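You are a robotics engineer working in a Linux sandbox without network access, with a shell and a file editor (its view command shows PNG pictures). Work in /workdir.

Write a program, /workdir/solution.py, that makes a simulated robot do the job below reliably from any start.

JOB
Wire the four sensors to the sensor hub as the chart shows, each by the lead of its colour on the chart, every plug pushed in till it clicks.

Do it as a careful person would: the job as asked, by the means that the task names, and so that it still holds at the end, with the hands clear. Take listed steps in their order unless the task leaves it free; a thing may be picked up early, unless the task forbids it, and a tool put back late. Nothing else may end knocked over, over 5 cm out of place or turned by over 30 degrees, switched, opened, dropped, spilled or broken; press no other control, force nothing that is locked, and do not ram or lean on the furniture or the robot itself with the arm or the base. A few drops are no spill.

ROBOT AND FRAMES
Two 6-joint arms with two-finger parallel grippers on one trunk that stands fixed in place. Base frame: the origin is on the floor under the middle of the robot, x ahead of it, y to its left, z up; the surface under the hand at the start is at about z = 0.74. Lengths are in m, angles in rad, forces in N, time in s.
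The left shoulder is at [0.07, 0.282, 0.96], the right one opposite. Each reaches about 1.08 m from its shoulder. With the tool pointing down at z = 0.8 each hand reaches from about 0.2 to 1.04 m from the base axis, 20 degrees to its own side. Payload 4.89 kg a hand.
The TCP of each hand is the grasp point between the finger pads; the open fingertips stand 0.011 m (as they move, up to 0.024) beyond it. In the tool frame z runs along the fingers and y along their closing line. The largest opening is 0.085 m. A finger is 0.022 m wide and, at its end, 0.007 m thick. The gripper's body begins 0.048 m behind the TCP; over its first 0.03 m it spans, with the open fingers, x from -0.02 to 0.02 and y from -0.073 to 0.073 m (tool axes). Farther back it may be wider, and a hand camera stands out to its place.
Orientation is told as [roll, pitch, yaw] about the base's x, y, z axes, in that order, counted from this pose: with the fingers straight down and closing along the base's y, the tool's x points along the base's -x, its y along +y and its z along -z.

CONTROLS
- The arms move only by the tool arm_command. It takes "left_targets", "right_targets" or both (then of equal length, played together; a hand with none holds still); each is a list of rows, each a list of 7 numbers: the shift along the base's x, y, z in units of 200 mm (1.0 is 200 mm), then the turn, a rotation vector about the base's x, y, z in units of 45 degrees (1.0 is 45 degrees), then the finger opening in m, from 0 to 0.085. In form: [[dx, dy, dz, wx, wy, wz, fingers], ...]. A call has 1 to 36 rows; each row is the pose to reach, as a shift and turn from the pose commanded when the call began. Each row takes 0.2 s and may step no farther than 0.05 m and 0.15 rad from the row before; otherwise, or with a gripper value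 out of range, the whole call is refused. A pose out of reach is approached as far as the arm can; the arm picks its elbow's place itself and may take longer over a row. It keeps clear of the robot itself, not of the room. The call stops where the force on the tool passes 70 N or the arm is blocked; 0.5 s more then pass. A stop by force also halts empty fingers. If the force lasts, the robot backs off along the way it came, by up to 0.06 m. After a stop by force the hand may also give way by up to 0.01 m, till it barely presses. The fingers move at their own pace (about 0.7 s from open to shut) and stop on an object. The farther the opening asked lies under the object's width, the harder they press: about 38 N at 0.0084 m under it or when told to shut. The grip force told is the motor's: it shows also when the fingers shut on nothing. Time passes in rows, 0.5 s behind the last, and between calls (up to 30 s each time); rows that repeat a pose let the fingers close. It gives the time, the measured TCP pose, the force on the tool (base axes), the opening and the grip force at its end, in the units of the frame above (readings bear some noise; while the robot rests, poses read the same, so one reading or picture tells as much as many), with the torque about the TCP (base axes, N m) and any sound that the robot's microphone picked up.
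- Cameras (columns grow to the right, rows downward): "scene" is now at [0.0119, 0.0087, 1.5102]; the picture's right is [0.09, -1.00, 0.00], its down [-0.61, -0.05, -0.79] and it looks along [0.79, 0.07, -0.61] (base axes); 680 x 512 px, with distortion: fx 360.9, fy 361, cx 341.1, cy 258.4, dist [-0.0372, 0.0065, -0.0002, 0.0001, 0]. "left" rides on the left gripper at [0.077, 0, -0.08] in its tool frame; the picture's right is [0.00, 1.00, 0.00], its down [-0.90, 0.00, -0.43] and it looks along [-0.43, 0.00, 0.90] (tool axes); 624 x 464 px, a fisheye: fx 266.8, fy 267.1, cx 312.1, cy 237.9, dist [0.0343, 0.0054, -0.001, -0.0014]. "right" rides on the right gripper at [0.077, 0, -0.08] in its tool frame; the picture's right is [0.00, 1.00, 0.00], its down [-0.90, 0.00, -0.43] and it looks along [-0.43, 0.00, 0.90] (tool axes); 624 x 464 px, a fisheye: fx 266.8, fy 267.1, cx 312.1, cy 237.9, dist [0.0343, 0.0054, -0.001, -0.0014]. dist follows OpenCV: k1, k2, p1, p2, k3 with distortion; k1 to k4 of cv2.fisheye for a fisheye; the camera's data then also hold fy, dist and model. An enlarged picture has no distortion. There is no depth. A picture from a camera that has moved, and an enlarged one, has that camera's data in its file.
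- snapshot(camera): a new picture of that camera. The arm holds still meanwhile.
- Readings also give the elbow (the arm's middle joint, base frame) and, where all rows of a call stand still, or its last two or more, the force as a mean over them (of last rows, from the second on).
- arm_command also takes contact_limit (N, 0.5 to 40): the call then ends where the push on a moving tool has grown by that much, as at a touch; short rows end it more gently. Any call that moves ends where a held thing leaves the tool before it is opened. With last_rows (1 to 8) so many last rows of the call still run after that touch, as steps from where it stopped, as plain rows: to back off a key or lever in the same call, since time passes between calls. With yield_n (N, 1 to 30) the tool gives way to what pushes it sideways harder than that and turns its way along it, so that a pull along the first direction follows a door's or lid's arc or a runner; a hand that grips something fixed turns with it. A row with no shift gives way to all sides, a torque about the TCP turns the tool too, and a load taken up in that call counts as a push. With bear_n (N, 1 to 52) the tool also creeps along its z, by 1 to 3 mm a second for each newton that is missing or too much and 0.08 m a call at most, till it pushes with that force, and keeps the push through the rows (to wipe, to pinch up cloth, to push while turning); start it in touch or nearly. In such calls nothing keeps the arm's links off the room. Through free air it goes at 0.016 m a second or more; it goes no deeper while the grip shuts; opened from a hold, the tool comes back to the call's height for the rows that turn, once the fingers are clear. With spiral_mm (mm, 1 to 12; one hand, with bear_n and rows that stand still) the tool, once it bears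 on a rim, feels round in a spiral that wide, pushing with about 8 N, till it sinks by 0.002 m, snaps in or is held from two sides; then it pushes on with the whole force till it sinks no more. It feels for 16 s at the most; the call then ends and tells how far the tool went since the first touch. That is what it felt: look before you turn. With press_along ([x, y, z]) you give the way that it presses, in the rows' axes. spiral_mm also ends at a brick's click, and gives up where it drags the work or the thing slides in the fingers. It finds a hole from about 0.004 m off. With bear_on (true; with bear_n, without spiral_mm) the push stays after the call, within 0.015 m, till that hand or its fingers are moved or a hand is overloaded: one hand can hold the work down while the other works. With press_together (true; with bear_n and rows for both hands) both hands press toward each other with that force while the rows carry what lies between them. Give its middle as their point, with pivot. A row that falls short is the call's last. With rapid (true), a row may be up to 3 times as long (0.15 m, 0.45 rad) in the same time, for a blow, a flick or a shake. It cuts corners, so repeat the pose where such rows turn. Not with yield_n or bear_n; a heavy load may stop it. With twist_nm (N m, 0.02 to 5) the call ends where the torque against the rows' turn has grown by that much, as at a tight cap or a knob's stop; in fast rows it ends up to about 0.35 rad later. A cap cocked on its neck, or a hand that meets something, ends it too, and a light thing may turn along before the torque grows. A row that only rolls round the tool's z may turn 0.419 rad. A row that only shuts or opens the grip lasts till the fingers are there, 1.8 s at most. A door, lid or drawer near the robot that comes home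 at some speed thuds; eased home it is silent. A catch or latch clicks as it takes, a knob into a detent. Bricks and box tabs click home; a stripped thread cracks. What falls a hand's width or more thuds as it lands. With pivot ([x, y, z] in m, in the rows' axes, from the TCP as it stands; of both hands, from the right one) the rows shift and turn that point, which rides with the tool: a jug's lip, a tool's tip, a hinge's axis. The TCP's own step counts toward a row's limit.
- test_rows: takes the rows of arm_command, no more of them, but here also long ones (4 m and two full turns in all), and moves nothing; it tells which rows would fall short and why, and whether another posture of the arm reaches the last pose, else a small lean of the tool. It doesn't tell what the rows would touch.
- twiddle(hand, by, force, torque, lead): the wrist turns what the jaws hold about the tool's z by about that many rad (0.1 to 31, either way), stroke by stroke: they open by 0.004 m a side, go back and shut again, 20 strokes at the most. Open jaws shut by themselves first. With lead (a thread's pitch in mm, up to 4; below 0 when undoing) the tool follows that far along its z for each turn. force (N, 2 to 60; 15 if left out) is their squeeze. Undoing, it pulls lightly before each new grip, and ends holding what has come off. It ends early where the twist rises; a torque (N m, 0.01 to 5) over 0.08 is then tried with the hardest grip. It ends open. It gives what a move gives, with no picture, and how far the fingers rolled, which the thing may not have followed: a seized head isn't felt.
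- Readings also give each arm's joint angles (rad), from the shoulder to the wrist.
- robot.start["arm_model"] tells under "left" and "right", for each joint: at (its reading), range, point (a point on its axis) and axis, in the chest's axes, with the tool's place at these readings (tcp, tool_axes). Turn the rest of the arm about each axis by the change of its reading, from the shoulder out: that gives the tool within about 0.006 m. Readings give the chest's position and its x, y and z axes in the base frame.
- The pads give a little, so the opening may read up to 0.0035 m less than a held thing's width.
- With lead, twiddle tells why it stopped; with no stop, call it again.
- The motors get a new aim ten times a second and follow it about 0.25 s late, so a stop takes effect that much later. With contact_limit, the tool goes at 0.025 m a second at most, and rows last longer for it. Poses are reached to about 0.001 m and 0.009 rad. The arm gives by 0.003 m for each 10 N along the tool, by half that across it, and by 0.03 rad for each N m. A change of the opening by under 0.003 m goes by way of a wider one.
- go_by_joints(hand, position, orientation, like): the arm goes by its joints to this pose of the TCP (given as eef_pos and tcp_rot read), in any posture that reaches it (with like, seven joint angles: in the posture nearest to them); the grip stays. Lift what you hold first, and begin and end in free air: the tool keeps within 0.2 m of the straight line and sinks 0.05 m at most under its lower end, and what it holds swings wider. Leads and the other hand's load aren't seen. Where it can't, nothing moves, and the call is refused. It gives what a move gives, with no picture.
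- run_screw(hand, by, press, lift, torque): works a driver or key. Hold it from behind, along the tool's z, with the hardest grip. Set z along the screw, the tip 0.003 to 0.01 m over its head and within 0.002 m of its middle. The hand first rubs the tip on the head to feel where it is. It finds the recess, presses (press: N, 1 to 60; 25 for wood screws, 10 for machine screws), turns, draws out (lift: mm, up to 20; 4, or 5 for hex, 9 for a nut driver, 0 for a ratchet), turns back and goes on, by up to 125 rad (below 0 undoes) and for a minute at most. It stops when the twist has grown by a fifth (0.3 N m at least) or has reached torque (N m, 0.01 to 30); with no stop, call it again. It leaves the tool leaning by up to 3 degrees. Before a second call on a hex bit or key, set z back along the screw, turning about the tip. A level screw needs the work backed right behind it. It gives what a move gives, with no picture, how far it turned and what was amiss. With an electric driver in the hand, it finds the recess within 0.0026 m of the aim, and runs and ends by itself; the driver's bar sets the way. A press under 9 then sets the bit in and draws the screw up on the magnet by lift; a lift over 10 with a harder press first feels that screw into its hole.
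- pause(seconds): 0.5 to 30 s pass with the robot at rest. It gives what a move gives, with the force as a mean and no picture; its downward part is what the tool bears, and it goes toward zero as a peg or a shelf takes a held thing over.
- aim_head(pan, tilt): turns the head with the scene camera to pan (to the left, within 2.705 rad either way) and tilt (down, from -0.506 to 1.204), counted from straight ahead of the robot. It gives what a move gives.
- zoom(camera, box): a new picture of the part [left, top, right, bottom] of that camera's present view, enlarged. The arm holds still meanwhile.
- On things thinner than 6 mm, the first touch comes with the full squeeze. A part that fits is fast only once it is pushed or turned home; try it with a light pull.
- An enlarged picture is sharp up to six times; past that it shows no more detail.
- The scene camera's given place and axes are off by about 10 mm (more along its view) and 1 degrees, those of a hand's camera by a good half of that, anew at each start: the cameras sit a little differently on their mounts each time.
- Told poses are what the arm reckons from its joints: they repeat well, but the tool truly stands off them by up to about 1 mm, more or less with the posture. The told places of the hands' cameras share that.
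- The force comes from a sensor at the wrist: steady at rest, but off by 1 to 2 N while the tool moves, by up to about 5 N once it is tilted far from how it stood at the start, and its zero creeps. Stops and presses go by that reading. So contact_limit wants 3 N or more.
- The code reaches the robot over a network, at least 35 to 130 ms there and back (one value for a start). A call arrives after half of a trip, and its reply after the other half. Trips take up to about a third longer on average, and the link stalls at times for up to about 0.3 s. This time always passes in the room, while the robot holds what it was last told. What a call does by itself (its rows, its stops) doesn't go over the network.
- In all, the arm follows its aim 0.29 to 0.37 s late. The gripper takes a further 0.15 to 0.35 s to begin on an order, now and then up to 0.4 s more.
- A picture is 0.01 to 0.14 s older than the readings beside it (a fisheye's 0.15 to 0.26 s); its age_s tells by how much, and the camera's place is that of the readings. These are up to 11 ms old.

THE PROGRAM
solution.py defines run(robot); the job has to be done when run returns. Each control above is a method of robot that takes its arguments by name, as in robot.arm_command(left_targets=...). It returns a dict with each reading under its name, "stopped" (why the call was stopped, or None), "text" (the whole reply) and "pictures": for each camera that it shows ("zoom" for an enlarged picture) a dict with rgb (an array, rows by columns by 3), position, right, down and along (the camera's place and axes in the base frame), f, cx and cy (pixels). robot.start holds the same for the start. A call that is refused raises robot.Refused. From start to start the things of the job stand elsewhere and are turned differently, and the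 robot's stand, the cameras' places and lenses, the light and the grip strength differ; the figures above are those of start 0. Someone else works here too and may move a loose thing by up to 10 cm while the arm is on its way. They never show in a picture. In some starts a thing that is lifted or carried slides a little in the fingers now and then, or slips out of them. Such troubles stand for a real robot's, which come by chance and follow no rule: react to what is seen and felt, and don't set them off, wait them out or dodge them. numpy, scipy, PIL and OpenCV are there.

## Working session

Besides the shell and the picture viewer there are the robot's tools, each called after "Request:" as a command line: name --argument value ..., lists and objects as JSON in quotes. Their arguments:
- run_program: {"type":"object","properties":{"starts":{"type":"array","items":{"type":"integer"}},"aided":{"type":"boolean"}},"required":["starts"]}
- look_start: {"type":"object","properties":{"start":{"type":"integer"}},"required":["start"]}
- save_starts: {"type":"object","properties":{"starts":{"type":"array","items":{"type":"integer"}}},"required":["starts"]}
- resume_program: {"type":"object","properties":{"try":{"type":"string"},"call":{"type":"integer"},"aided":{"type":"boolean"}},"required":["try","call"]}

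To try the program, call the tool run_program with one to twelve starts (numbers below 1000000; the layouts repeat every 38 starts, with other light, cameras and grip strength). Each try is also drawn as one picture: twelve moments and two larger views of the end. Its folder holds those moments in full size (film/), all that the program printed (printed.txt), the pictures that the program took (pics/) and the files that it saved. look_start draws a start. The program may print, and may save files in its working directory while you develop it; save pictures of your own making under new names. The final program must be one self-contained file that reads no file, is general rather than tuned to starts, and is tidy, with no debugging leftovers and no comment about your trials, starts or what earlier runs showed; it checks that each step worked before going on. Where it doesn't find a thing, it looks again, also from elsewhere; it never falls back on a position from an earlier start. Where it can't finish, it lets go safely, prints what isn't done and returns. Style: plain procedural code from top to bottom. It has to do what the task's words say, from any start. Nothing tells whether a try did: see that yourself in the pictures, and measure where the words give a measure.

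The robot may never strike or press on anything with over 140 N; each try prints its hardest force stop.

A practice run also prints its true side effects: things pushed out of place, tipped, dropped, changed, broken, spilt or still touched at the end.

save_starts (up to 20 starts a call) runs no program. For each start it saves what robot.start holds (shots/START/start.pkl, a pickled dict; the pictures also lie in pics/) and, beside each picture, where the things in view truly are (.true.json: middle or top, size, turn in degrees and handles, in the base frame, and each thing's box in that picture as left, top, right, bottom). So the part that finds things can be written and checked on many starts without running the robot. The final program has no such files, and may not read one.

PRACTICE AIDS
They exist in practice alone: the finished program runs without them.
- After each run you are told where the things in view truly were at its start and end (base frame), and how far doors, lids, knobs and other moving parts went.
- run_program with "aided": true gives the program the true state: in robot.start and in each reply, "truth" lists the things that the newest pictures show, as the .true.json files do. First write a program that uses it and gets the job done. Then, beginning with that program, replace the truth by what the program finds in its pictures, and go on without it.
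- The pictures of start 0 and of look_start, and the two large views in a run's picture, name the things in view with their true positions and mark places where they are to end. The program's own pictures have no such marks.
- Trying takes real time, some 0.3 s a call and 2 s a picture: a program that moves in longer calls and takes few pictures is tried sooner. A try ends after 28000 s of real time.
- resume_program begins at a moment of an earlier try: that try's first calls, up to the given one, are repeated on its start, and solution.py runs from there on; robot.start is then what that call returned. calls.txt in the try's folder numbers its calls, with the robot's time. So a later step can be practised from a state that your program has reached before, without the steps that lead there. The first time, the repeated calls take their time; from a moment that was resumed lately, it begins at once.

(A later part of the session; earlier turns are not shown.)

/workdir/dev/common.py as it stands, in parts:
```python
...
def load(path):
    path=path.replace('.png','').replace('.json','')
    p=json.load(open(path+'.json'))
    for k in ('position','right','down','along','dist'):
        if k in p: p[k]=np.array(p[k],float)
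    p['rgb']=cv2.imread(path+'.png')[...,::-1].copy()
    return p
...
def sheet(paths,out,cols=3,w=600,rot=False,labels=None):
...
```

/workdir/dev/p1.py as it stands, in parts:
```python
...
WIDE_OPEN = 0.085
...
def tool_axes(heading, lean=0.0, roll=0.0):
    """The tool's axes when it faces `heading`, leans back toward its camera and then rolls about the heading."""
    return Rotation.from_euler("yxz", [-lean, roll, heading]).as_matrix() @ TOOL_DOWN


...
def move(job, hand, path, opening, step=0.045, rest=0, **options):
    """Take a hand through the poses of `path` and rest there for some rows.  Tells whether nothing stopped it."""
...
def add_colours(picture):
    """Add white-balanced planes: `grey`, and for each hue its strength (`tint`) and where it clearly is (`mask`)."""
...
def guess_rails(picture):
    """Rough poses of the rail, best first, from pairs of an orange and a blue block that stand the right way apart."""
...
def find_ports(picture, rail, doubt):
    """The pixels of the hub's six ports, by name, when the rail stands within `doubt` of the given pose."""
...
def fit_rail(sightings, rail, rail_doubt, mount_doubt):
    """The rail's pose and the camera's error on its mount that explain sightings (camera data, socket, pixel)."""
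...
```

View /workdir/v/a.png

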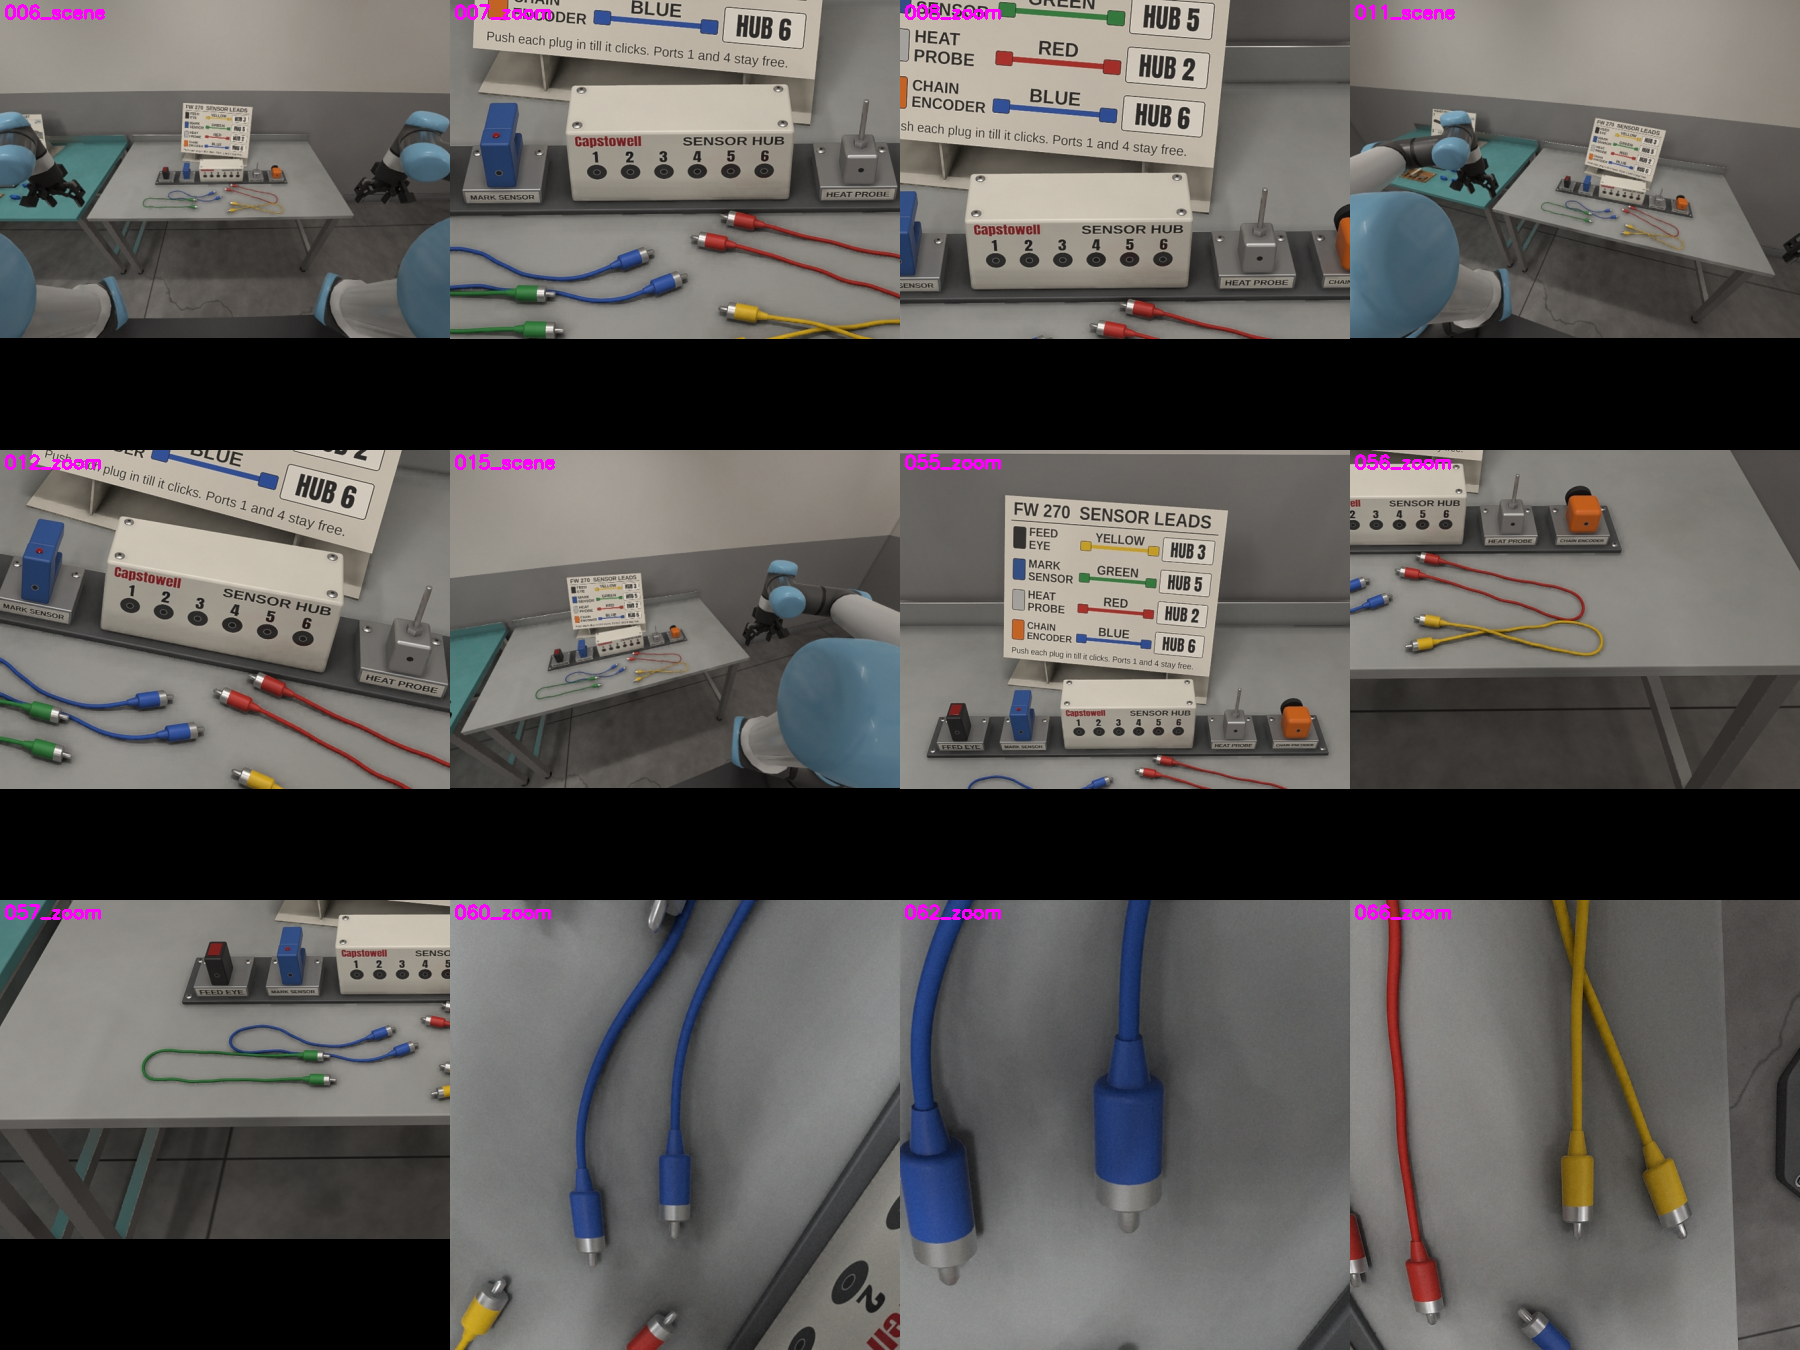

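```bash
cd /workdir && ls && ls dev runs && cat dev/p1.py
```

```text
dev
pics
runs
shots
solution.py
start0
v
dev:
ba.py
col.py
common.py
dbg1.py
e1.py
e2.py
e3.py
lib0.py
p1.py
prof.py
t1.py
tri.py

runs:
002_start1
004_start0
005_start0
006_start0
007_start0
008_start0
008_start15
008_start24
008_start33
008_start4
008_start9
"""Wire the four sensors to the sensor hub as the chart shows.

The head camera finds the rail, reads the chart and surveys the leads.  Each hand camera is calibrated on the hub's
ports and then guides its hand: it measures the plug on the table, the plug in the fingers and the socket.
Lengths are in m and angles in rad.
"""
import cv2
import numpy as np
from scipy.optimize import least_squares, linear_sum_assignment
from scipy.spatial.transform import Rotation

# ---------------------------------------------------------------------------------------------------- the things

TABLE_Z = 0.74
UP = np.array([0.0, 0.0, 1.0])
HUES = {"red": (2, 11), "yellow": (50, 14), "green": (132, 25), "blue": (222, 14), "orange": (24, 9)}
COLOURS = ("red", "yellow", "green", "blue")

# Rail frame: the origin lies between hub ports 3 and 4, x runs into the sockets, y to the left and z up.
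SOCKET_HEIGHT = 0.054
PORTS = {"hub %d" % (k + 1): 0.09 - 0.036 * k for k in range(6)}
SENSORS = {"feed eye": 0.31, "mark sensor": 0.195, "heat probe": -0.195, "chain encoder": -0.31}
SOCKETS = {**PORTS, **SENSORS}
PORT_RADIUS, HOLE_RADIUS = 0.0103, 0.00315
FIXTURES = [  # boxes in the rail frame: lower and upper corner
    ((-0.012, -0.375, -0.06), (0.11, 0.375, -0.046)),  # base plate
    ((0.0, -0.123, -0.06), (0.10, 0.123, 0.05)),  # hub
    ((-0.001, 0.15, -0.06), (0.08, 0.355, -0.022)),  # left sensor blocks
    ((-0.001, -0.355, -0.06), (0.08, -0.15, -0.022)),  # right sensor blocks
    ((0.0, 0.296, -0.06), (0.05, 0.324, 0.036)),  # feed eye
    ((0.0, 0.179, -0.06), (0.08, 0.211, 0.044)),  # mark sensor
    ((0.0, -0.213, -0.06), (0.04, -0.177, 0.034)),  # heat probe
    ((0.014, -0.2, -0.06), (0.024, -0.19, 0.088)),  # its rod
    ((0.0, -0.337, -0.06), (0.08, -0.283, 0.034)),  # chain encoder
    ((0.08, -0.45, -0.06), (0.4, 0.45, 0.4)),  # the room that the chart may take
]

# Plug: places along its axis, from the middle of the coloured barrel toward the pin.
BARREL_RADIUS, BARREL_END, COLLAR_END, PIN_END, RELIEF_END = 0.0078, 0.011, 0.019, 0.0283, -0.021
LYING_Z = 0.008

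# ---------------------------------------------------------------------------------------------------- the robot

SIDE = {"left": 1.0, "right": -1.0}
TOOL_DOWN = np.diag([-1.0, 1.0, -1.0])
CAMERA_PLACE = np.array([0.077, 0.0, -0.08])
CAMERA_AXES = np.array([[0.0, 1.0, 0.0], [-0.9025, 0.0, -0.4307], [-0.4307, 0.0, 0.9025]])  # right, down, along
WIDE_OPEN = 0.085


# ---------------------------------------------------------------------------------------------------- geometry

def unit(v):
    return v / np.linalg.norm(v, axis=-1, keepdims=True)


def dot(a, b):
    return np.sum(a * b, axis=-1, keepdims=True)


def wrap(angle):
    return (angle + np.pi) % (2 * np.pi) - np.pi


def direction(heading, rise=0.0):
    heading, rise = np.broadcast_arrays(heading, rise)
    return np.stack([np.cos(heading) * np.cos(rise), np.sin(heading) * np.cos(rise), np.sin(rise)], -1)


def heading_of(v):
    return np.arctan2(v[1], v[0])


def tool_axes(heading, lean=0.0, roll=0.0):
    """The tool's axes when it faces `heading`, leans back toward its camera and then rolls about the heading."""
    return Rotation.from_euler("yxz", [-lean, roll, heading]).as_matrix() @ TOOL_DOWN


def rail_axes(rail):
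    return Rotation.from_euler("z", rail[3]).as_matrix()


def from_rail(rail, points):
    return rail[:3] + np.asarray(points, float) @ rail_axes(rail).T


def to_rail(rail, points):
    return (np.asarray(points, float) - rail[:3]) @ rail_axes(rail)


def socket_place(rail, socket):
    return from_rail(rail, [0.0, SOCKETS[socket], 0.0])


def table_height(rail):
    return rail[2] - SOCKET_HEIGHT


# ---------------------------------------------------------------------------------------------------- moving

def take_note(job, reply):
    """Keep the newest readings, and remember it when a plug was heard leaving its socket."""
    job["now"] = reply
    if "pop" in str(reply.get("heard", "")):
        job["popped"] = True
    return reply


def hand_pose(job, hand):
    turn = Rotation.from_euler("xyz", job["now"][hand + "_tcp_rot"]).as_matrix()
    return np.array(job["now"][hand + "_eef_pos"], float), turn @ TOOL_DOWN


def arm_heading(hand, point):
    """The heading of the arm's plane when its wrist stands over `point`."""
    out = point[:2] - [0.06, 0.42 * SIDE[hand]]
    return heading_of(out) + SIDE[hand] * np.arcsin(0.133 / max(np.linalg.norm(out), 0.2))


def tool_angles(hand, position, axes):
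    """Roll, pitch and yaw of the tool, the yaw counted so that it never passes the wrist's end stop."""
    roll, pitch, yaw = Rotation.from_matrix(axes @ TOOL_DOWN).as_euler("xyz")
    heading = arm_heading(hand, position - 0.242 * axes[:, 2])
    return np.array([roll, pitch, heading + wrap(yaw - heading)])


def in_reach(hand, position, axes):
    wrist = position - 0.242 * axes[:, 2]
    heading = arm_heading(hand, wrist)
    last_link = unit(np.cross(axes[:, 2], direction(heading + np.pi / 2)))
    shoulder = np.array([0.06, 0.42 * SIDE[hand], 0.96]) - 0.133 * SIDE[hand] * direction(heading + np.pi / 2)
    stretch = np.linalg.norm(wrist - 0.1 * last_link - shoulder)
    return 0.25 < stretch < 0.8 and abs(tool_angles(hand, position, axes)[2] - heading) < 2.95


def path_poses(hand, start, path, step):
    """The poses of single rows along straight lines through the poses of `path`."""
    poses = []
    for (p0, r0), (p1, r1) in zip([start] + path, path):
        a0, a1 = tool_angles(hand, p0, r0), tool_angles(hand, p1, r1)
        count = int(max(np.linalg.norm(p1 - p0) / step, np.linalg.norm(a1 - a0) / 0.125)) + 1
        for share in np.arange(1, count + 1) / count:
            poses.append((p0 + share * (p1 - p0), Rotation.from_euler("xyz", a0 + share * (a1 - a0)).as_matrix() @ TOOL_DOWN))
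    return poses


def rows_for(start, poses, opening):
    return [[*map(float, (p - start[0]) / 0.2), *map(float, Rotation.from_matrix(r @ start[1].T).as_rotvec() / (np.pi / 4)),
             float(opening)] for p, r in poses]


def move(job, hand, path, opening, step=0.045, rest=0, **options):
    """Take a hand through the poses of `path` and rest there for some rows.  Tells whether nothing stopped it."""
    start = hand_pose(job, hand)
    poses = path_poses(hand, start, list(path), step)
    poses += poses[-1:] * rest
    for first in range(0, len(poses), 24):
        part = poses[first:first + 24]
        reply = take_note(job, job["robot"].arm_command(**{hand + "_targets": rows_for(start, part, opening)}, **options))
        if reply["stopped"]:
            return False
        start = part[-1]
    return True


def park(job, hand):
    """Take an empty hand up and out to its own side, clear of the table and of the head camera's view."""
    position, axes = hand_pose(job, hand)
    home = np.array([0.42, 0.5 * SIDE[hand], 1.03])
    if np.linalg.norm(position - home) > 0.02:
        raised = np.array([position[0] - 0.02, position[1], max(position[2], 0.9)])
        move(job, hand, [(raised, axes), (home, tool_axes(0.0))], job["now"][hand + "_opening"].__class__(min(WIDE_OPEN, max(0.03, job["now"][hand + "_opening"]))))


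# ---------------------------------------------------------------------------------------------------- pictures

def project(picture, points):
    """Pixel coordinates of points of the base frame."""
    offset = np.asarray(points, float) - picture["position"]
    x, y, z = offset @ picture["right"], offset @ picture["down"], offset @ picture["along"]
    if picture.get("model") == "fisheye":
        radius = np.hypot(x, y) + 1e-12
        angle = np.arctan2(radius, z)
        scale = angle * (1 + sum(k * angle ** (2 * n + 2) for n, k in enumerate(picture["dist"]))) / radius
    else:
        scale = 1 / np.maximum(z, 1e-3)
        if "dist" in picture:
            square = (x * x + y * y) * scale ** 2
            scale = scale * (1 + picture["dist"][0] * square + picture["dist"][1] * square ** 2)
    return np.stack([picture["cx"] + picture["f"] * x * scale, picture["cy"] + picture.get("fy", picture["f"]) * y * scale], -1)


def on_plane(picture, pixel, point, normal):
    """Where the ray through a pixel of an enlarged picture meets a plane."""
    pixel = np.asarray(pixel, float)
    ray = (picture["along"] + picture["right"] * (pixel[..., :1] - picture["cx"]) / picture["f"]
           + picture["down"] * (pixel[..., 1:] - picture["cy"]) / picture["f"])
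    return picture["position"] + ray * ((point - picture["position"]) @ normal) / dot(ray, normal)


def sample(picture, image, points, outside=0.0):
    """The values of `image`, which is laid out like `picture`, at points of the base frame."""
    pixels = project(picture, points).astype(np.float32)
    flat = pixels.reshape(-1, 2)
    padded = np.resize(flat, (-(-len(flat) // 512), 512, 2))
    values = cv2.remap(image, padded, None, cv2.INTER_LINEAR, borderValue=(outside,) * 3)
    return values.reshape(-1, *image.shape[2:])[:len(flat)].reshape(pixels.shape[:-1] + image.shape[2:])


def grid(origin, across, down, columns, rows):
    return origin + np.asarray(columns)[None, :, None] * across + np.asarray(rows)[:, None, None] * down


def corrected(picture, fix):
    """The picture with its camera shifted and turned on its mount by `fix`."""
    axes = np.array([picture["right"], picture["down"], picture["along"]]).T
    right, down, along = (axes @ Rotation.from_rotvec(fix[3:]).as_matrix()).T
    return dict(picture, position=picture["position"] + axes @ fix[:3], right=right, down=down, along=along)


def add_colours(picture):
    """Add white-balanced planes: `grey`, and for each hue its strength (`tint`) and where it clearly is (`mask`)."""
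    image = cv2.GaussianBlur(picture["rgb"].astype(np.float32), (0, 0), 0.7)
    pixels = image[::3, ::3].reshape(-1, 3)
    neutral = pixels[(np.ptp(pixels, axis=1) < 0.3 * pixels.max(1)) & (pixels.max(1) > 30) & (pixels.max(1) < 245)]
    if len(neutral) > 100:
        image /= np.median(neutral / neutral.mean(1, keepdims=True), 0)
    hue, saturation, value = cv2.split(cv2.cvtColor(image, cv2.COLOR_RGB2HSV))
    strength = np.maximum(value * (saturation - 0.1) - 1.5, 0)
    picture["grey"] = image.mean(2)
    picture["tint"], picture["mask"] = {}, {}
    for name, (middle, width) in HUES.items():
        off = np.abs((hue - middle + 180) % 360 - 180)
        picture["tint"][name] = strength * (off < width * 1.2)
        picture["mask"][name] = ((off < width) & (saturation > 0.36) & (strength > 4)).astype(np.float32)
    return picture


def camera_now(job, camera):
    """The data of a camera where it now stands, without a picture."""
    if camera == "scene":
        return job["head"]
    position, axes = hand_pose(job, camera)
    right, down, along = CAMERA_AXES @ axes.T
    return dict(job["robot"].start["pictures"][camera], position=position + axes @ CAMERA_PLACE, right=right, down=down, along=along)


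def look(job, camera, points, least=50):
    """An enlarged picture that shows the given points."""
    view = camera_now(job, camera)
    pixels = project(corrected(view, job["fix"][camera]), np.reshape(points, (-1, 3)))
    size = np.array(view["rgb"].shape[1::-1])
    half = np.clip(np.ptp(pixels, axis=0) / 2, least, size / 2 - 1)
    middle = np.clip((pixels.min(0) + pixels.max(0)) / 2, half, size - 1 - half)
    box = [int(v) for v in (*(middle - half), *(middle + half))]
    told = job["robot"].zoom(camera=camera, box=box)["pictures"]["zoom"]
    picture = add_colours(corrected(told, job["fix"][camera]))
    picture["told"] = {key: value for key, value in told.items() if key != "rgb"}
    return picture


def look_around(job, camera, point, radius):
    view = camera_now(job, camera)
    sight = unit(point - view["position"])
    across = unit(np.cross(view["down"], sight))
    down = np.cross(sight, across)
    return look(job, camera, point + radius * np.array([across, -across, down, -down]))


def camera_pose(target, heading, lean, elevation, distance):
    """The tool pose whose camera sees `target` from that far, down the given elevation, along the heading."""
    axes = tool_axes(heading, lean)
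    return target - distance * direction(heading, -elevation) - axes @ CAMERA_PLACE, axes


def peak(scores):
    """Column and row of the highest score, to a fraction of a cell."""
    row, column = np.unravel_index(np.argmax(scores), scores.shape)
    place = []
    for line, k in ((scores[row], column), (scores[:, column], row)):
        bend = line[k - 1] - 2 * line[k] + line[k + 1] if 0 < k < len(line) - 1 else 0
        place.append(k + (0.5 * (line[k - 1] - line[k + 1]) / bend if bend < 0 else 0))
    return np.array(place)


# ---------------------------------------------------------------------------------------------------- the rail

def guess_rails(picture):
    """Rough poses of the rail, best first, from pairs of an orange and a blue block that stand the right way apart."""
    xs, ys = np.arange(0.6, 1.15, 0.004), np.arange(-0.7, 0.7, 0.004)
    points = grid(np.array([0, 0, TABLE_Z + 0.07]), np.array([1.0, 0, 0]), np.array([0, 1.0, 0]), xs, ys)
    blocks = {}
    for colour in ("orange", "blue"):
        density = cv2.GaussianBlur(sample(picture, picture["mask"][colour], points), (0, 0), (3.0))
        tops = (density == cv2.dilate(density, np.ones((15, 15), np.uint8))) & (density > 0.3)
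        blocks[colour] = list(zip(points[tops], density[tops]))
    guesses = []
    for right, right_density in blocks["orange"]:
        for left, left_density in blocks["blue"]:
            span = SENSORS["mark sensor"] - SENSORS["chain encoder"]
            misfit, yaw = abs(np.linalg.norm(left - right) - span), wrap(heading_of(left - right) - np.pi / 2)
            if misfit < 0.06 and abs(yaw) < 0.7:
                middle = right - (left - right) * SENSORS["chain encoder"] / span - 0.02 * direction(yaw)
                guesses.append((10 * misfit - right_density - left_density, [*middle[:2], TABLE_Z + SOCKET_HEIGHT, yaw]))
    return [np.array(rail) for _, rail in sorted(guesses)]


def face_points(rail, middle, half_width, half_height, cell):
    """A grid on the plane of the sockets around `middle`, as seen from the front."""
    columns, rows = round(half_width / cell), round(half_height / cell)
    return grid(middle, -rail_axes(rail)[:, 1], -UP, np.arange(-columns, columns + 1) * cell, np.arange(-rows, rows + 1) * cell)


def find_circle(picture, rail, middle, radius, reach):
    """The pixel at the middle of a dark disc with a light rim that lies near `middle` on the face, or None."""
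    width = 0.0002 + 0.035 * radius
    cell = width * 0.6
    size = round((radius + 4 * width) / cell)
    points = face_points(rail, middle, reach + size * cell, reach + size * cell, cell)
    patch = np.log(sample(picture, picture["grey"], points, np.nan) + 15)
    if np.isnan(patch).mean() > 0.5:
        return None
    patch = np.nan_to_num(patch, nan=float(np.nanmin(patch)))
    x, y = np.meshgrid(*[np.arange(-size, size + 1) * cell] * 2)
    rim, core = (np.exp(-0.5 * ((np.hypot(x, y) - radius - side * 1.3 * width) / width) ** 2) for side in (1, -1))
    sector = np.floor((np.arctan2(y, x) + np.pi / 8) / (np.pi / 4)) % 8
    answers = []
    for k in range(8):
        kernel = rim * (sector == k) / rim[sector == k].sum() - core * (sector == k) / core[sector == k].sum()
        answers.append(cv2.filter2D(patch, -1, kernel.astype(np.float32))[size:-size, size:-size])
    answers = np.sort(answers, axis=0)
    all_round = answers[:4].mean(0)
    if all_round.max() < 0.05:
        return None
    column, row = peak(answers.mean(0) - 0.5 * (all_round < 0.5 * all_round.max())) + size
    return project(picture, points[0, 0] + column * (points[0, 1] - points[0, 0]) + row * (points[1, 0] - points[0, 0]))


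def find_ports(picture, rail, doubt):
    """The pixels of the hub's six ports, by name, when the rail stands within `doubt` of the given pose."""
    x, y = np.meshgrid(np.arange(-112, 113), np.arange(-12, 18))
    pattern = np.min([np.hypot(x + 1000 * place, y) for place in PORTS.values()], axis=0) > 1000 * PORT_RADIUS
    pattern = cv2.GaussianBlur(pattern.astype(np.float32), (0, 0), 1.0)
    best = (0.5, None)
    for depth in np.arange(-doubt, doubt + 1e-6, 0.005):
        for turn in (-0.04, -0.02, 0.0, 0.02, 0.04):
            trial = np.r_[from_rail(rail, [depth, 0, 0]), rail[3] + turn]
            points = face_points(trial, trial[:3], 0.115 + doubt, 0.025 + 1.5 * doubt, 0.001)
            scores = cv2.matchTemplate(sample(picture, picture["grey"], points), pattern, cv2.TM_CCOEFF_NORMED)
            if scores.max() > best[0]:
                row, column = np.unravel_index(np.argmax(scores), scores.shape)
                best = (scores.max(), np.r_[points[row + 12, column + 112], trial[3]])
    if best[1] is None:
        return {}
    found = {port: find_circle(picture, best[1], socket_place(best[1], port), PORT_RADIUS, 0.005) for port in PORTS}
    return {port: pixel for port, pixel in found.items() if pixel is not None}


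def fit_rail(sightings, rail, rail_doubt, mount_doubt):
    """The rail's pose and the camera's error on its mount that explain sightings (camera data, socket, pixel)."""
    def misses(x):
        result = []
        for told, socket, pixel in sightings:
            place = socket_place(x[:4], socket)
            result.extend((project(corrected(told, x[4:]), place) - pixel) * np.linalg.norm(place - told["position"]) / told["f"])
        return np.array(result)

    def residuals(x):
        scaled = misses(x) / 0.0003
        return np.r_[scaled / (1 + scaled ** 2 / 4) ** 0.25, (x[:4] - rail) / rail_doubt, x[4:] / np.repeat(mount_doubt, 3)]

    x = least_squares(residuals, np.r_[rail, np.zeros(6)], x_scale=0.01).x
    return x[:4], x[4:], np.percentile(np.abs(misses(x)), 90)


def hub_points(rail, margin):
    return from_rail(rail, [[0, y * (0.11 + margin), z * (0.03 + margin)] for y in (-1, 1) for z in (-1, 1)])


def find_rail(job):
    """Find the rail with the head camera, turning the head if need be.  Gives the picture of the hub."""
    for pan, tilt in ((0.0, 0.72), (0.3, 0.65), (-0.3, 0.65), (0.0, 0.55), (0.0, 0.85)):
        take_note(job, job["robot"].aim_head(pan=pan, tilt=tilt))
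        take_note(job, job["robot"].pause(seconds=0.5))
        job["head"] = job["robot"].snapshot(camera="scene")["pictures"]["scene"]
        for guess in guess_rails(add_colours(dict(job["head"])))[:3]:
            picture = look(job, "scene", hub_points(guess, 0.05))
            ports = find_ports(picture, guess, 0.035)
            if len(ports) == len(PORTS):
                job["head sightings"] = [(picture["told"], port, pixel) for port, pixel in ports.items()]
                job["rail"]["scene"], _, miss = fit_rail(job["head sightings"], guess, [0.1, 0.1, 1e-4, 0.02], [1e-5, 1e-5])
                if miss < 0.002:
                    return picture
    return None


def calibrate_hand(job, hand):
    """Look at the sockets from several sides, to learn where the rail stands and how the hand's camera sits."""
    side = SIDE[hand]
    outer = "feed eye" if hand == "left" else "chain encoder"
    rail = prior = job["rail"]["scene"].copy()
    sightings, doubt = [], 0.04
    views = [(None, -0.1, 0.6, 0.29), (None, -0.65, 0.4, 0.22), (outer, 0.0, 0.6, 0.2), (None, 0.5, 0.65, 0.24),
             (None, -0.2, 0.95, 0.22), (None, -0.35, 0.55, 0.32), (None, 0.2, 0.5, 0.26), (outer, -0.3, 0.7, 0.18)]
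    good = 0
    for socket, turn, elevation, distance in views:
        target = socket_place(rail, socket) if socket else rail[:3]
        pose = camera_pose(target, rail[3] + side * turn, np.pi / 2 - 0.42 - elevation, elevation, distance)
        if not in_reach(hand, *pose) or (doubt > 0.02 and distance < 0.25):
            continue
        move(job, hand, [pose], WIDE_OPEN, rest=2)
        if socket:
            picture = look_around(job, hand, target, 0.03)
            found = {socket: find_circle(picture, rail, target, HOLE_RADIUS, 0.01)}
        else:
            picture = look(job, hand, hub_points(rail, doubt * 0.7))
            found = find_ports(picture, rail, doubt)
        found = [(picture["told"], name, pixel) for name, pixel in found.items() if pixel is not None]
        if len(found) >= (1 if socket else 5):
            fitted, fix, miss = fit_rail(sightings + found, prior, [0.05, 0.05, 0.0015, 0.05], [0.004, 0.008])
            if miss < 0.0012:
                sightings, rail, job["fix"][hand], doubt, good = sightings + found, fitted, fix, 0.015, good + 1
        if good == 5:
            break
    job["rail"][hand] = rail
    park(job, hand)
    return good >= 3
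```

```bash
cd /workdir && cat dev/dbg1.py && cat dev/common.py && ls runs/008_start33 runs/008_start33/pics && cat shots/0/pics/*scene*.true.json | head -c 3500
```

```text
def run(robot):
    job = {"robot": robot, "now": robot.start, "rail": {}, "popped": False, "fix": {c: np.zeros(6) for c in ("scene", "left", "right")}}
    np.set_printoptions(precision=4, suppress=True, linewidth=200)
    for h in SIDE: park(job, h)
    hub = find_rail(job)
    print('scene', job['rail']['scene'])
    global fit_rail
    _f = fit_rail
    def fit_rail(*a):
        r = _f(*a); print('  fit', len(a[0]), r[0], r[1], round(r[2]*1000,2)); return r
    for h in SIDE:
        print(h, calibrate_hand(job, h), job['now']['time_s'])
    rail = (job['rail']['left'] + job['rail']['right']) / 2
    job['rail']['scene'], job['fix']['scene'], m = fit_rail(job['head sightings'], rail, [1e-4]*4, [0.008, 0.012])
    look(job, 'scene', from_rail(rail, [[0.1, y, z] for y in (-0.35, 0.35) for z in (0.0, 0.3)]))
    for y in (-0.25, 0.25):
        look(job, 'scene', from_rail(rail, [[x, y + dy, -0.054] for x in (0.03, -0.3) for dy in (-0.3, 0.3)]))
    import pickle
    pickle.dump({k: job[k] for k in ('rail', 'fix')}, open('job.pkl', 'wb'))
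    T = [t for t in robot.start['truth'] if 'plug' in t['name']]
    for h, t in (('left', T[-1]), ('right', T[1])):
        c = np.array(t['centre']); hd = np.radians(t['yaw'] + 90); hd = hd if np.sin(hd) * SIDE[h] < 0 else hd + np.pi
        move(job, h, [camera_pose(c, hd, 0.1, 1.5, 0.2)], 0.03, rest=2)
        look_around(job, h, c, 0.09)
        move(job, h, [(c + [0, 0, 0.12], tool_axes(hd, 0.2))], 0.03, rest=2)
        look_around(job, h, c, 0.05)
        park(job, h)
import json, cv2, numpy as np, glob, os
def load(path):
    path=path.replace('.png','').replace('.json','')
    p=json.load(open(path+'.json'))
    for k in ('position','right','down','along','dist'):
        if k in p: p[k]=np.array(p[k],float)
    p['rgb']=cv2.imread(path+'.png')[...,::-1].copy()
    return p
def ray(p,u,v):
    d=p['right']*(u-p['cx'])/p['f']+p['down']*(v-p['cy'])/p['f']+p['along']
    return d/np.linalg.norm(d)
def onz(p,u,v,z):
    d=ray(p,u,v); return p['position']+d*(z-p['position'][2])/d[2]
def sheet(paths,out,cols=3,w=600,rot=False,labels=None):
    ims=[]
    for k,f in enumerate(paths):
        im=cv2.imread(f) if isinstance(f,str) else f
        if rot: im=im[::-1,::-1]
        im=cv2.resize(im,(w,int(im.shape[0]*w/im.shape[1])),interpolation=cv2.INTER_AREA)
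        im=np.ascontiguousarray(im)
        cv2.putText(im,labels[k] if labels else (os.path.basename(f)[:-4] if isinstance(f,str) else str(k)),(4,18),0,0.6,(255,0,255),2)
        ims.append(im)
    h=max(i.shape[0] for i in ims)
    ims=[np.vstack([i,np.zeros((h-i.shape[0],w,3),np.uint8)]) for i in ims]
    while len(ims)%cols: ims.append(ims[0]*0)
    cv2.imwrite(out,np.vstack([np.hstack(ims[k:k+cols]) for k in range(0,len(ims),cols)]))
runs/008_start33:
calls.txt
film
film.png
job.pkl
pics
printed.txt
solution.py

runs/008_start33/pics:
000_left.json
000_left.png
000_right.json
000_right.png
000_scene.json
000_scene.png
006_scene.json
006_scene.png
007_zoom.json
007_zoom.png
008_zoom.json
008_zoom.png
011_scene.json
011_scene.png
012_zoom.json
012_zoom.png
015_scene.json
015_scene.png
016_zoom.json
016_zoom.png
017_zoom.json
017_zoom.png
020_scene.json
020_scene.png
021_zoom.json
021_zoom.png
024_scene.json
024_scene.png
025_zoom.json
025_zoom.png
026_zoom.json
026_zoom.png
029_zoom.json
029_zoom.png
031_zoom.json
031_zoom.png
034_zoom.json
034_zoom.png
036_zoom.json
036_zoom.png
039_zoom.json
039_zoom.png
043_zoom.json
043_zoom.png
045_zoom.json
045_zoom.png
048_zoom.json
048_zoom.png
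050_zoom.json
050_zoom.png
053_zoom.json
053_zoom.png
055_zoom.json
055_zoom.png
056_zoom.json
056_zoom.png
057_zoom.json
057_zoom.png
060_zoom.json
060_zoom.png
062_zoom.json
062_zoom.png
066_zoom.json
066_zoom.png
069_zoom.json
069_zoom.png
{"time_s": 0.0, "things": [{"name": "yellow lead", "centre": [0.647, -0.268, 0.743], "corners": [[0.639, -0.373, 0.742], [0.681, -0.366, 0.742], [0.66, -0.152, 0.748], [0.613, -0.14, 0.748]], "top_z": 0.748, "box": [421, 334, 512, 357]}, {"name": "yellow plug", "centre": [0.61, -0.117, 0.748], "size": [0.016, 0.015, 0.05], "yaw": 24.0, "tilt": 90, "foot_top_z": [0.74, 0.756], "box": [402, 349, 422, 356]}, {"name": "yellow plug", "centre": [0.658, -0.129, 0.748], "size": [0.016, 0.015, 0.05], "yaw": 6.0, "tilt": 90, "foot_top_z": [0.74, 0.756], "box": [405, 335, 424, 342]}, {"name": "green lead", "centre": [0.638, 0.184, 0.743], "corners": [[0.62, 0.053, 0.748], [0.666, 0.069, 0.748], [0.656, 0.29, 0.742], [0.611, 0.285, 0.742]], "top_z": 0.748, "box": [254, 328, 344, 349]}, {"name": "green plug", "centre": [0.621, 0.03, 0.748], "size": [0.016, 0.015, 0.05], "yaw": 179.0, "tilt": 90, "foot_top_z": [0.74, 0.756], "box": [344, 343, 363, 349]}, {"name": "green plug", "centre": [0.667, 0.046, 0.748], "size": [0.016, 0.015, 0.05], "yaw": 3.0, "tilt": 90, "foot_top_z": [0.74, 0.756], "box": [339, 329, 358, 335]}, {"name": "red lead", "centre": [0.739, -0.173, 0.743], "corners": [[0.749, -0.276, 0.742], [0.792, -0.26, 0.742], [0.727, -0.056, 0.748], [0.678, -0.055, 0.748]], "top_z": 0.748, "box": [387, 305, 465, 332]}, {"name": "red plug", "centre": [0.671, -0.033, 0.748], "size": [0.016, 0.015, 0.05], "yaw": 19.0, "tilt": 90, "foot_top_z": [0.74, 0.756], "box": [370, 328, 387, 337]}, {"name": "red plug", "centre": [0.72, -0.034, 0.748], "size":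 [0.016, 0.015, 0.05], "yaw": 19.0, "tilt": 90, "foot_top_z": [0.74, 0.756], "box": [370, 316, 387, 322]}, {"name": "blue lead", "centre": [0.7, 0.28, 0.743], "corners": [[0.719, 0.148, 0.748], [0.756, 0.177, 0.748], [0.682, 0.386, 0.742], [0.649, 0.373, 0.742]], "top_z": 0.748, "box": [225, 305, 313, 333]}, {"name": "blue plug", "centre": [0.725, 0.126, 0.748], "size": [0.016, 0.015, 0.05], "yaw": -166.0, "tilt": 90, "foot_top_z": [0.74, 0.756], "box": [313, 312, 330, 318]}, {"name": "blue plug", "centre": [0.763, 0.155, 0.748], "size": [0.016, 0.015, 0.05], "yaw": 18.0, "tilt": 90, "foot_top_z": [0.74, 0.756], "box": [305, 301, 322, 308]}]}
```

View /workdir/runs/008_start33/pics/007_zoom.png

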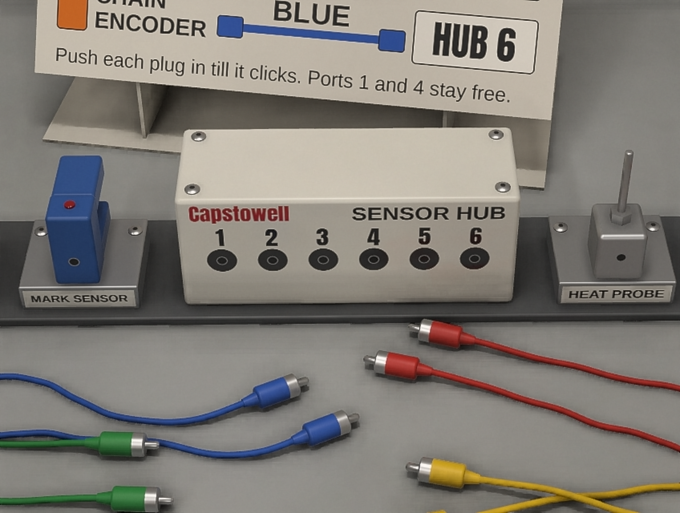

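View /workdir/runs/008_start33/pics/006_scene.png

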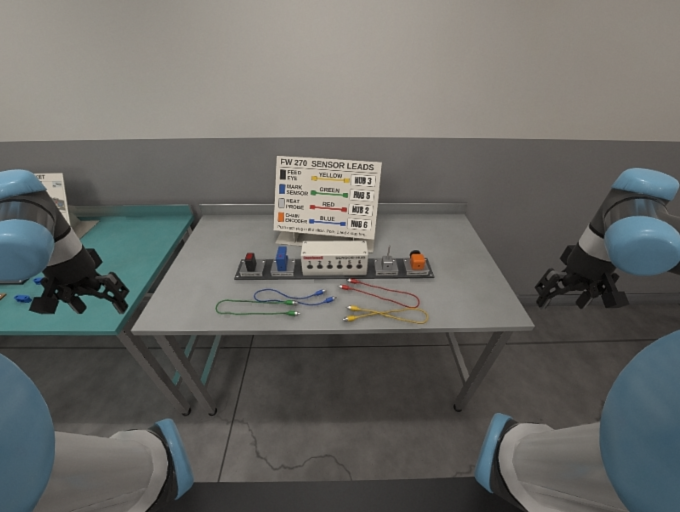

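```bash
cd /workdir && cat > dev/t2.py <<'E'
import sys; sys.path.insert(0,'dev')
from common import *
exec(open('dev/p1.py').read())
np.set_printoptions(precision=4,suppress=True)
for s,z in (('006','007'),('011','012'),('015','016'),('020','021'),('024','025'),('024','026')):
    head=load('runs/008_start33/pics/%s_scene'%s)
    gs=guess_rails(add_colours(dict(head)))
    print(s,gs)
    p=add_colours(load('runs/008_start33/pics/%s_zoom'%z))
    for g in gs[:2]:
        ports=find_ports(p,g,0.035)
        print(len(ports), end=' ')
        if ports:
            print(fit_rail([(p,k,v) for k,v in ports.items()],g,[0.1,0.1,1e-4,0.02],[1e-5,1e-5]))
E
python dev/t2.py; cat runs/008_start33/printed.txt
```

```text
006 [array([0.772 , 0.0267, 0.794 , 0.    ]), array([ 0.9248, -0.0168,  0.794 , -0.5568])]
6 (array([0.776 , 0.0242, 0.794 , 0.0125]), array([ 0., -0., -0.,  0., -0.,  0.]), np.float64(0.003082595175139803))
0 011 [array([0.776 , 0.0251, 0.794 , 0.    ])]
6 (array([0.7756, 0.0221, 0.794 , 0.0316]), array([-0., -0., -0.,  0.,  0., -0.]), np.float64(0.0031697196299288583))
015 [array([ 0.7809,  0.0294,  0.794 , -0.0165]), array([ 0.9313, -0.0143,  0.794 , -0.5595])]
6 (array([ 0.7813,  0.0247,  0.794 , -0.0016]), array([ 0., -0., -0.,  0., -0.,  0.]), np.float64(0.0027942805390416803))
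0 020 [array([0.776 , 0.0251, 0.794 , 0.    ])]
6 (array([0.7794, 0.0224, 0.794 , 0.0173]), array([ 0., -0., -0.,  0., -0.,  0.]), np.float64(0.0029702561593922742))
024 [array([ 0.7769,  0.0294,  0.794 , -0.0165]), array([ 0.9248, -0.0168,  0.794 , -0.5568])]
6 (array([0.7732, 0.0252, 0.794 , 0.0082]), array([ 0., -0., -0.,  0., -0.,  0.]), np.float64(0.003216129511242799))
0 024 [array([ 0.7769,  0.0294,  0.794 , -0.0165]), array([ 0.9248, -0.0168,  0.794 , -0.5568])]
6 (array([0.7733, 0.0253, 0.794 , 0.0084]), array([ 0., -0., -0.,  0., -0.,  0.]), np.float64(0.003217461861374599))
0 scene [0.7732 0.0252 0.794  0.0082]
  fit 6 [0.8206 0.0006 0.7938 0.0048] [ 0.0001  0.0007 -0.0008 -0.0012 -0.001  -0.0019] 0.05
  fit 12 [ 0.8159 -0.0003  0.7937  0.0034] [ 0.0002 -0.0001 -0.0044  0.0044 -0.0052 -0.0009] 0.07
  fit 13 [ 0.8157 -0.0002  0.7937  0.0014] [-0.0002 -0.0001 -0.0049  0.0047 -0.0037  0.    ] 0.1
  fit 19 [ 0.8156 -0.0007  0.7936  0.0004] [-0.0006  0.0002 -0.005   0.0059 -0.0038 -0.    ] 0.08
  fit 25 [ 0.8156 -0.0007  0.7934  0.0005] [-0.0007 -0.     -0.0048  0.0058 -0.0037 -0.0004] 0.1
left True 41.8
  fit 6 [ 0.8206 -0.0002  0.7934  0.0081] [ 0.0002  0.0031 -0.0024 -0.0048  0.0035  0.005 ] 0.1
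  fit 12 [ 0.8157 -0.      0.7932  0.0024] [-0.0012  0.002  -0.0068  0.0003  0.0093  0.0089] 0.1
  fit 13 [ 0.8151 -0.0003  0.7932 -0.0001] [-0.0002  0.002  -0.0075  0.0011  0.0062  0.0103] 0.11
  fit 19 [ 0.8146  0.0001  0.7925 -0.0009] [ 0.0005  0.0012 -0.0072  0.0012  0.0052  0.0104] 0.19
  fit 25 [ 0.8146  0.0001  0.7925 -0.0008] [ 0.0005  0.0012 -0.0073  0.0015  0.0053  0.0103] 0.2
right True 61.3
  fit 6 [ 0.8151 -0.0003  0.7929 -0.0001] [ 0.0073 -0.0062 -0.0104  0.0184  0.017   0.0082] 0.07
```

```bash
cd /workdir && python - <<'E'
import re
s=open('dev/p1.py').read()
s=s.replace('''                job["rail"]["scene"], _, miss = fit_rail(job["head sightings"], guess, [0.1, 0.1, 1e-4, 0.02], [1e-5, 1e-5])
''','''                job["rail"]["scene"], _, miss = fit_rail(job["head sightings"], guess, [0.1, 0.1, 1e-4, 0.02], [0.006, 0.01])
''')
s=s.replace('''        move(job, hand, [(raised, axes), (home, tool_axes(0.0))], job["now"][hand + "_opening"].__class__(min(WIDE_OPEN, max(0.03, job["now"][hand + "_opening"]))))''','''        move(job, hand, [(raised, axes), (home, tool_axes(0.0))], READY_OPEN)''')
s=s.replace("WIDE_OPEN = 0.085","WIDE_OPEN, READY_OPEN = 0.085, 0.05")
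s=s.replace("[0.05, 0.05, 0.0015, 0.05]","[0.05, 0.05, 0.001, 0.05]")
open('dev/p1.py','w').write(s)
import sys; sys.path.insert(0,'dev')
from common import *
sheet(['runs/006_start0/pics/%s_zoom.png'%k for k in ('029','034','044','048','061','065')],'v/a.png',3,500,True)
fs=[sorted(glob.glob('runs/008_start%d/pics/*zoom.png'%k))[-7] for k in (0,4,9,24,33,15)]
sheet(fs,'v/b.png',2,680)
E
```

```text
(no output)
```

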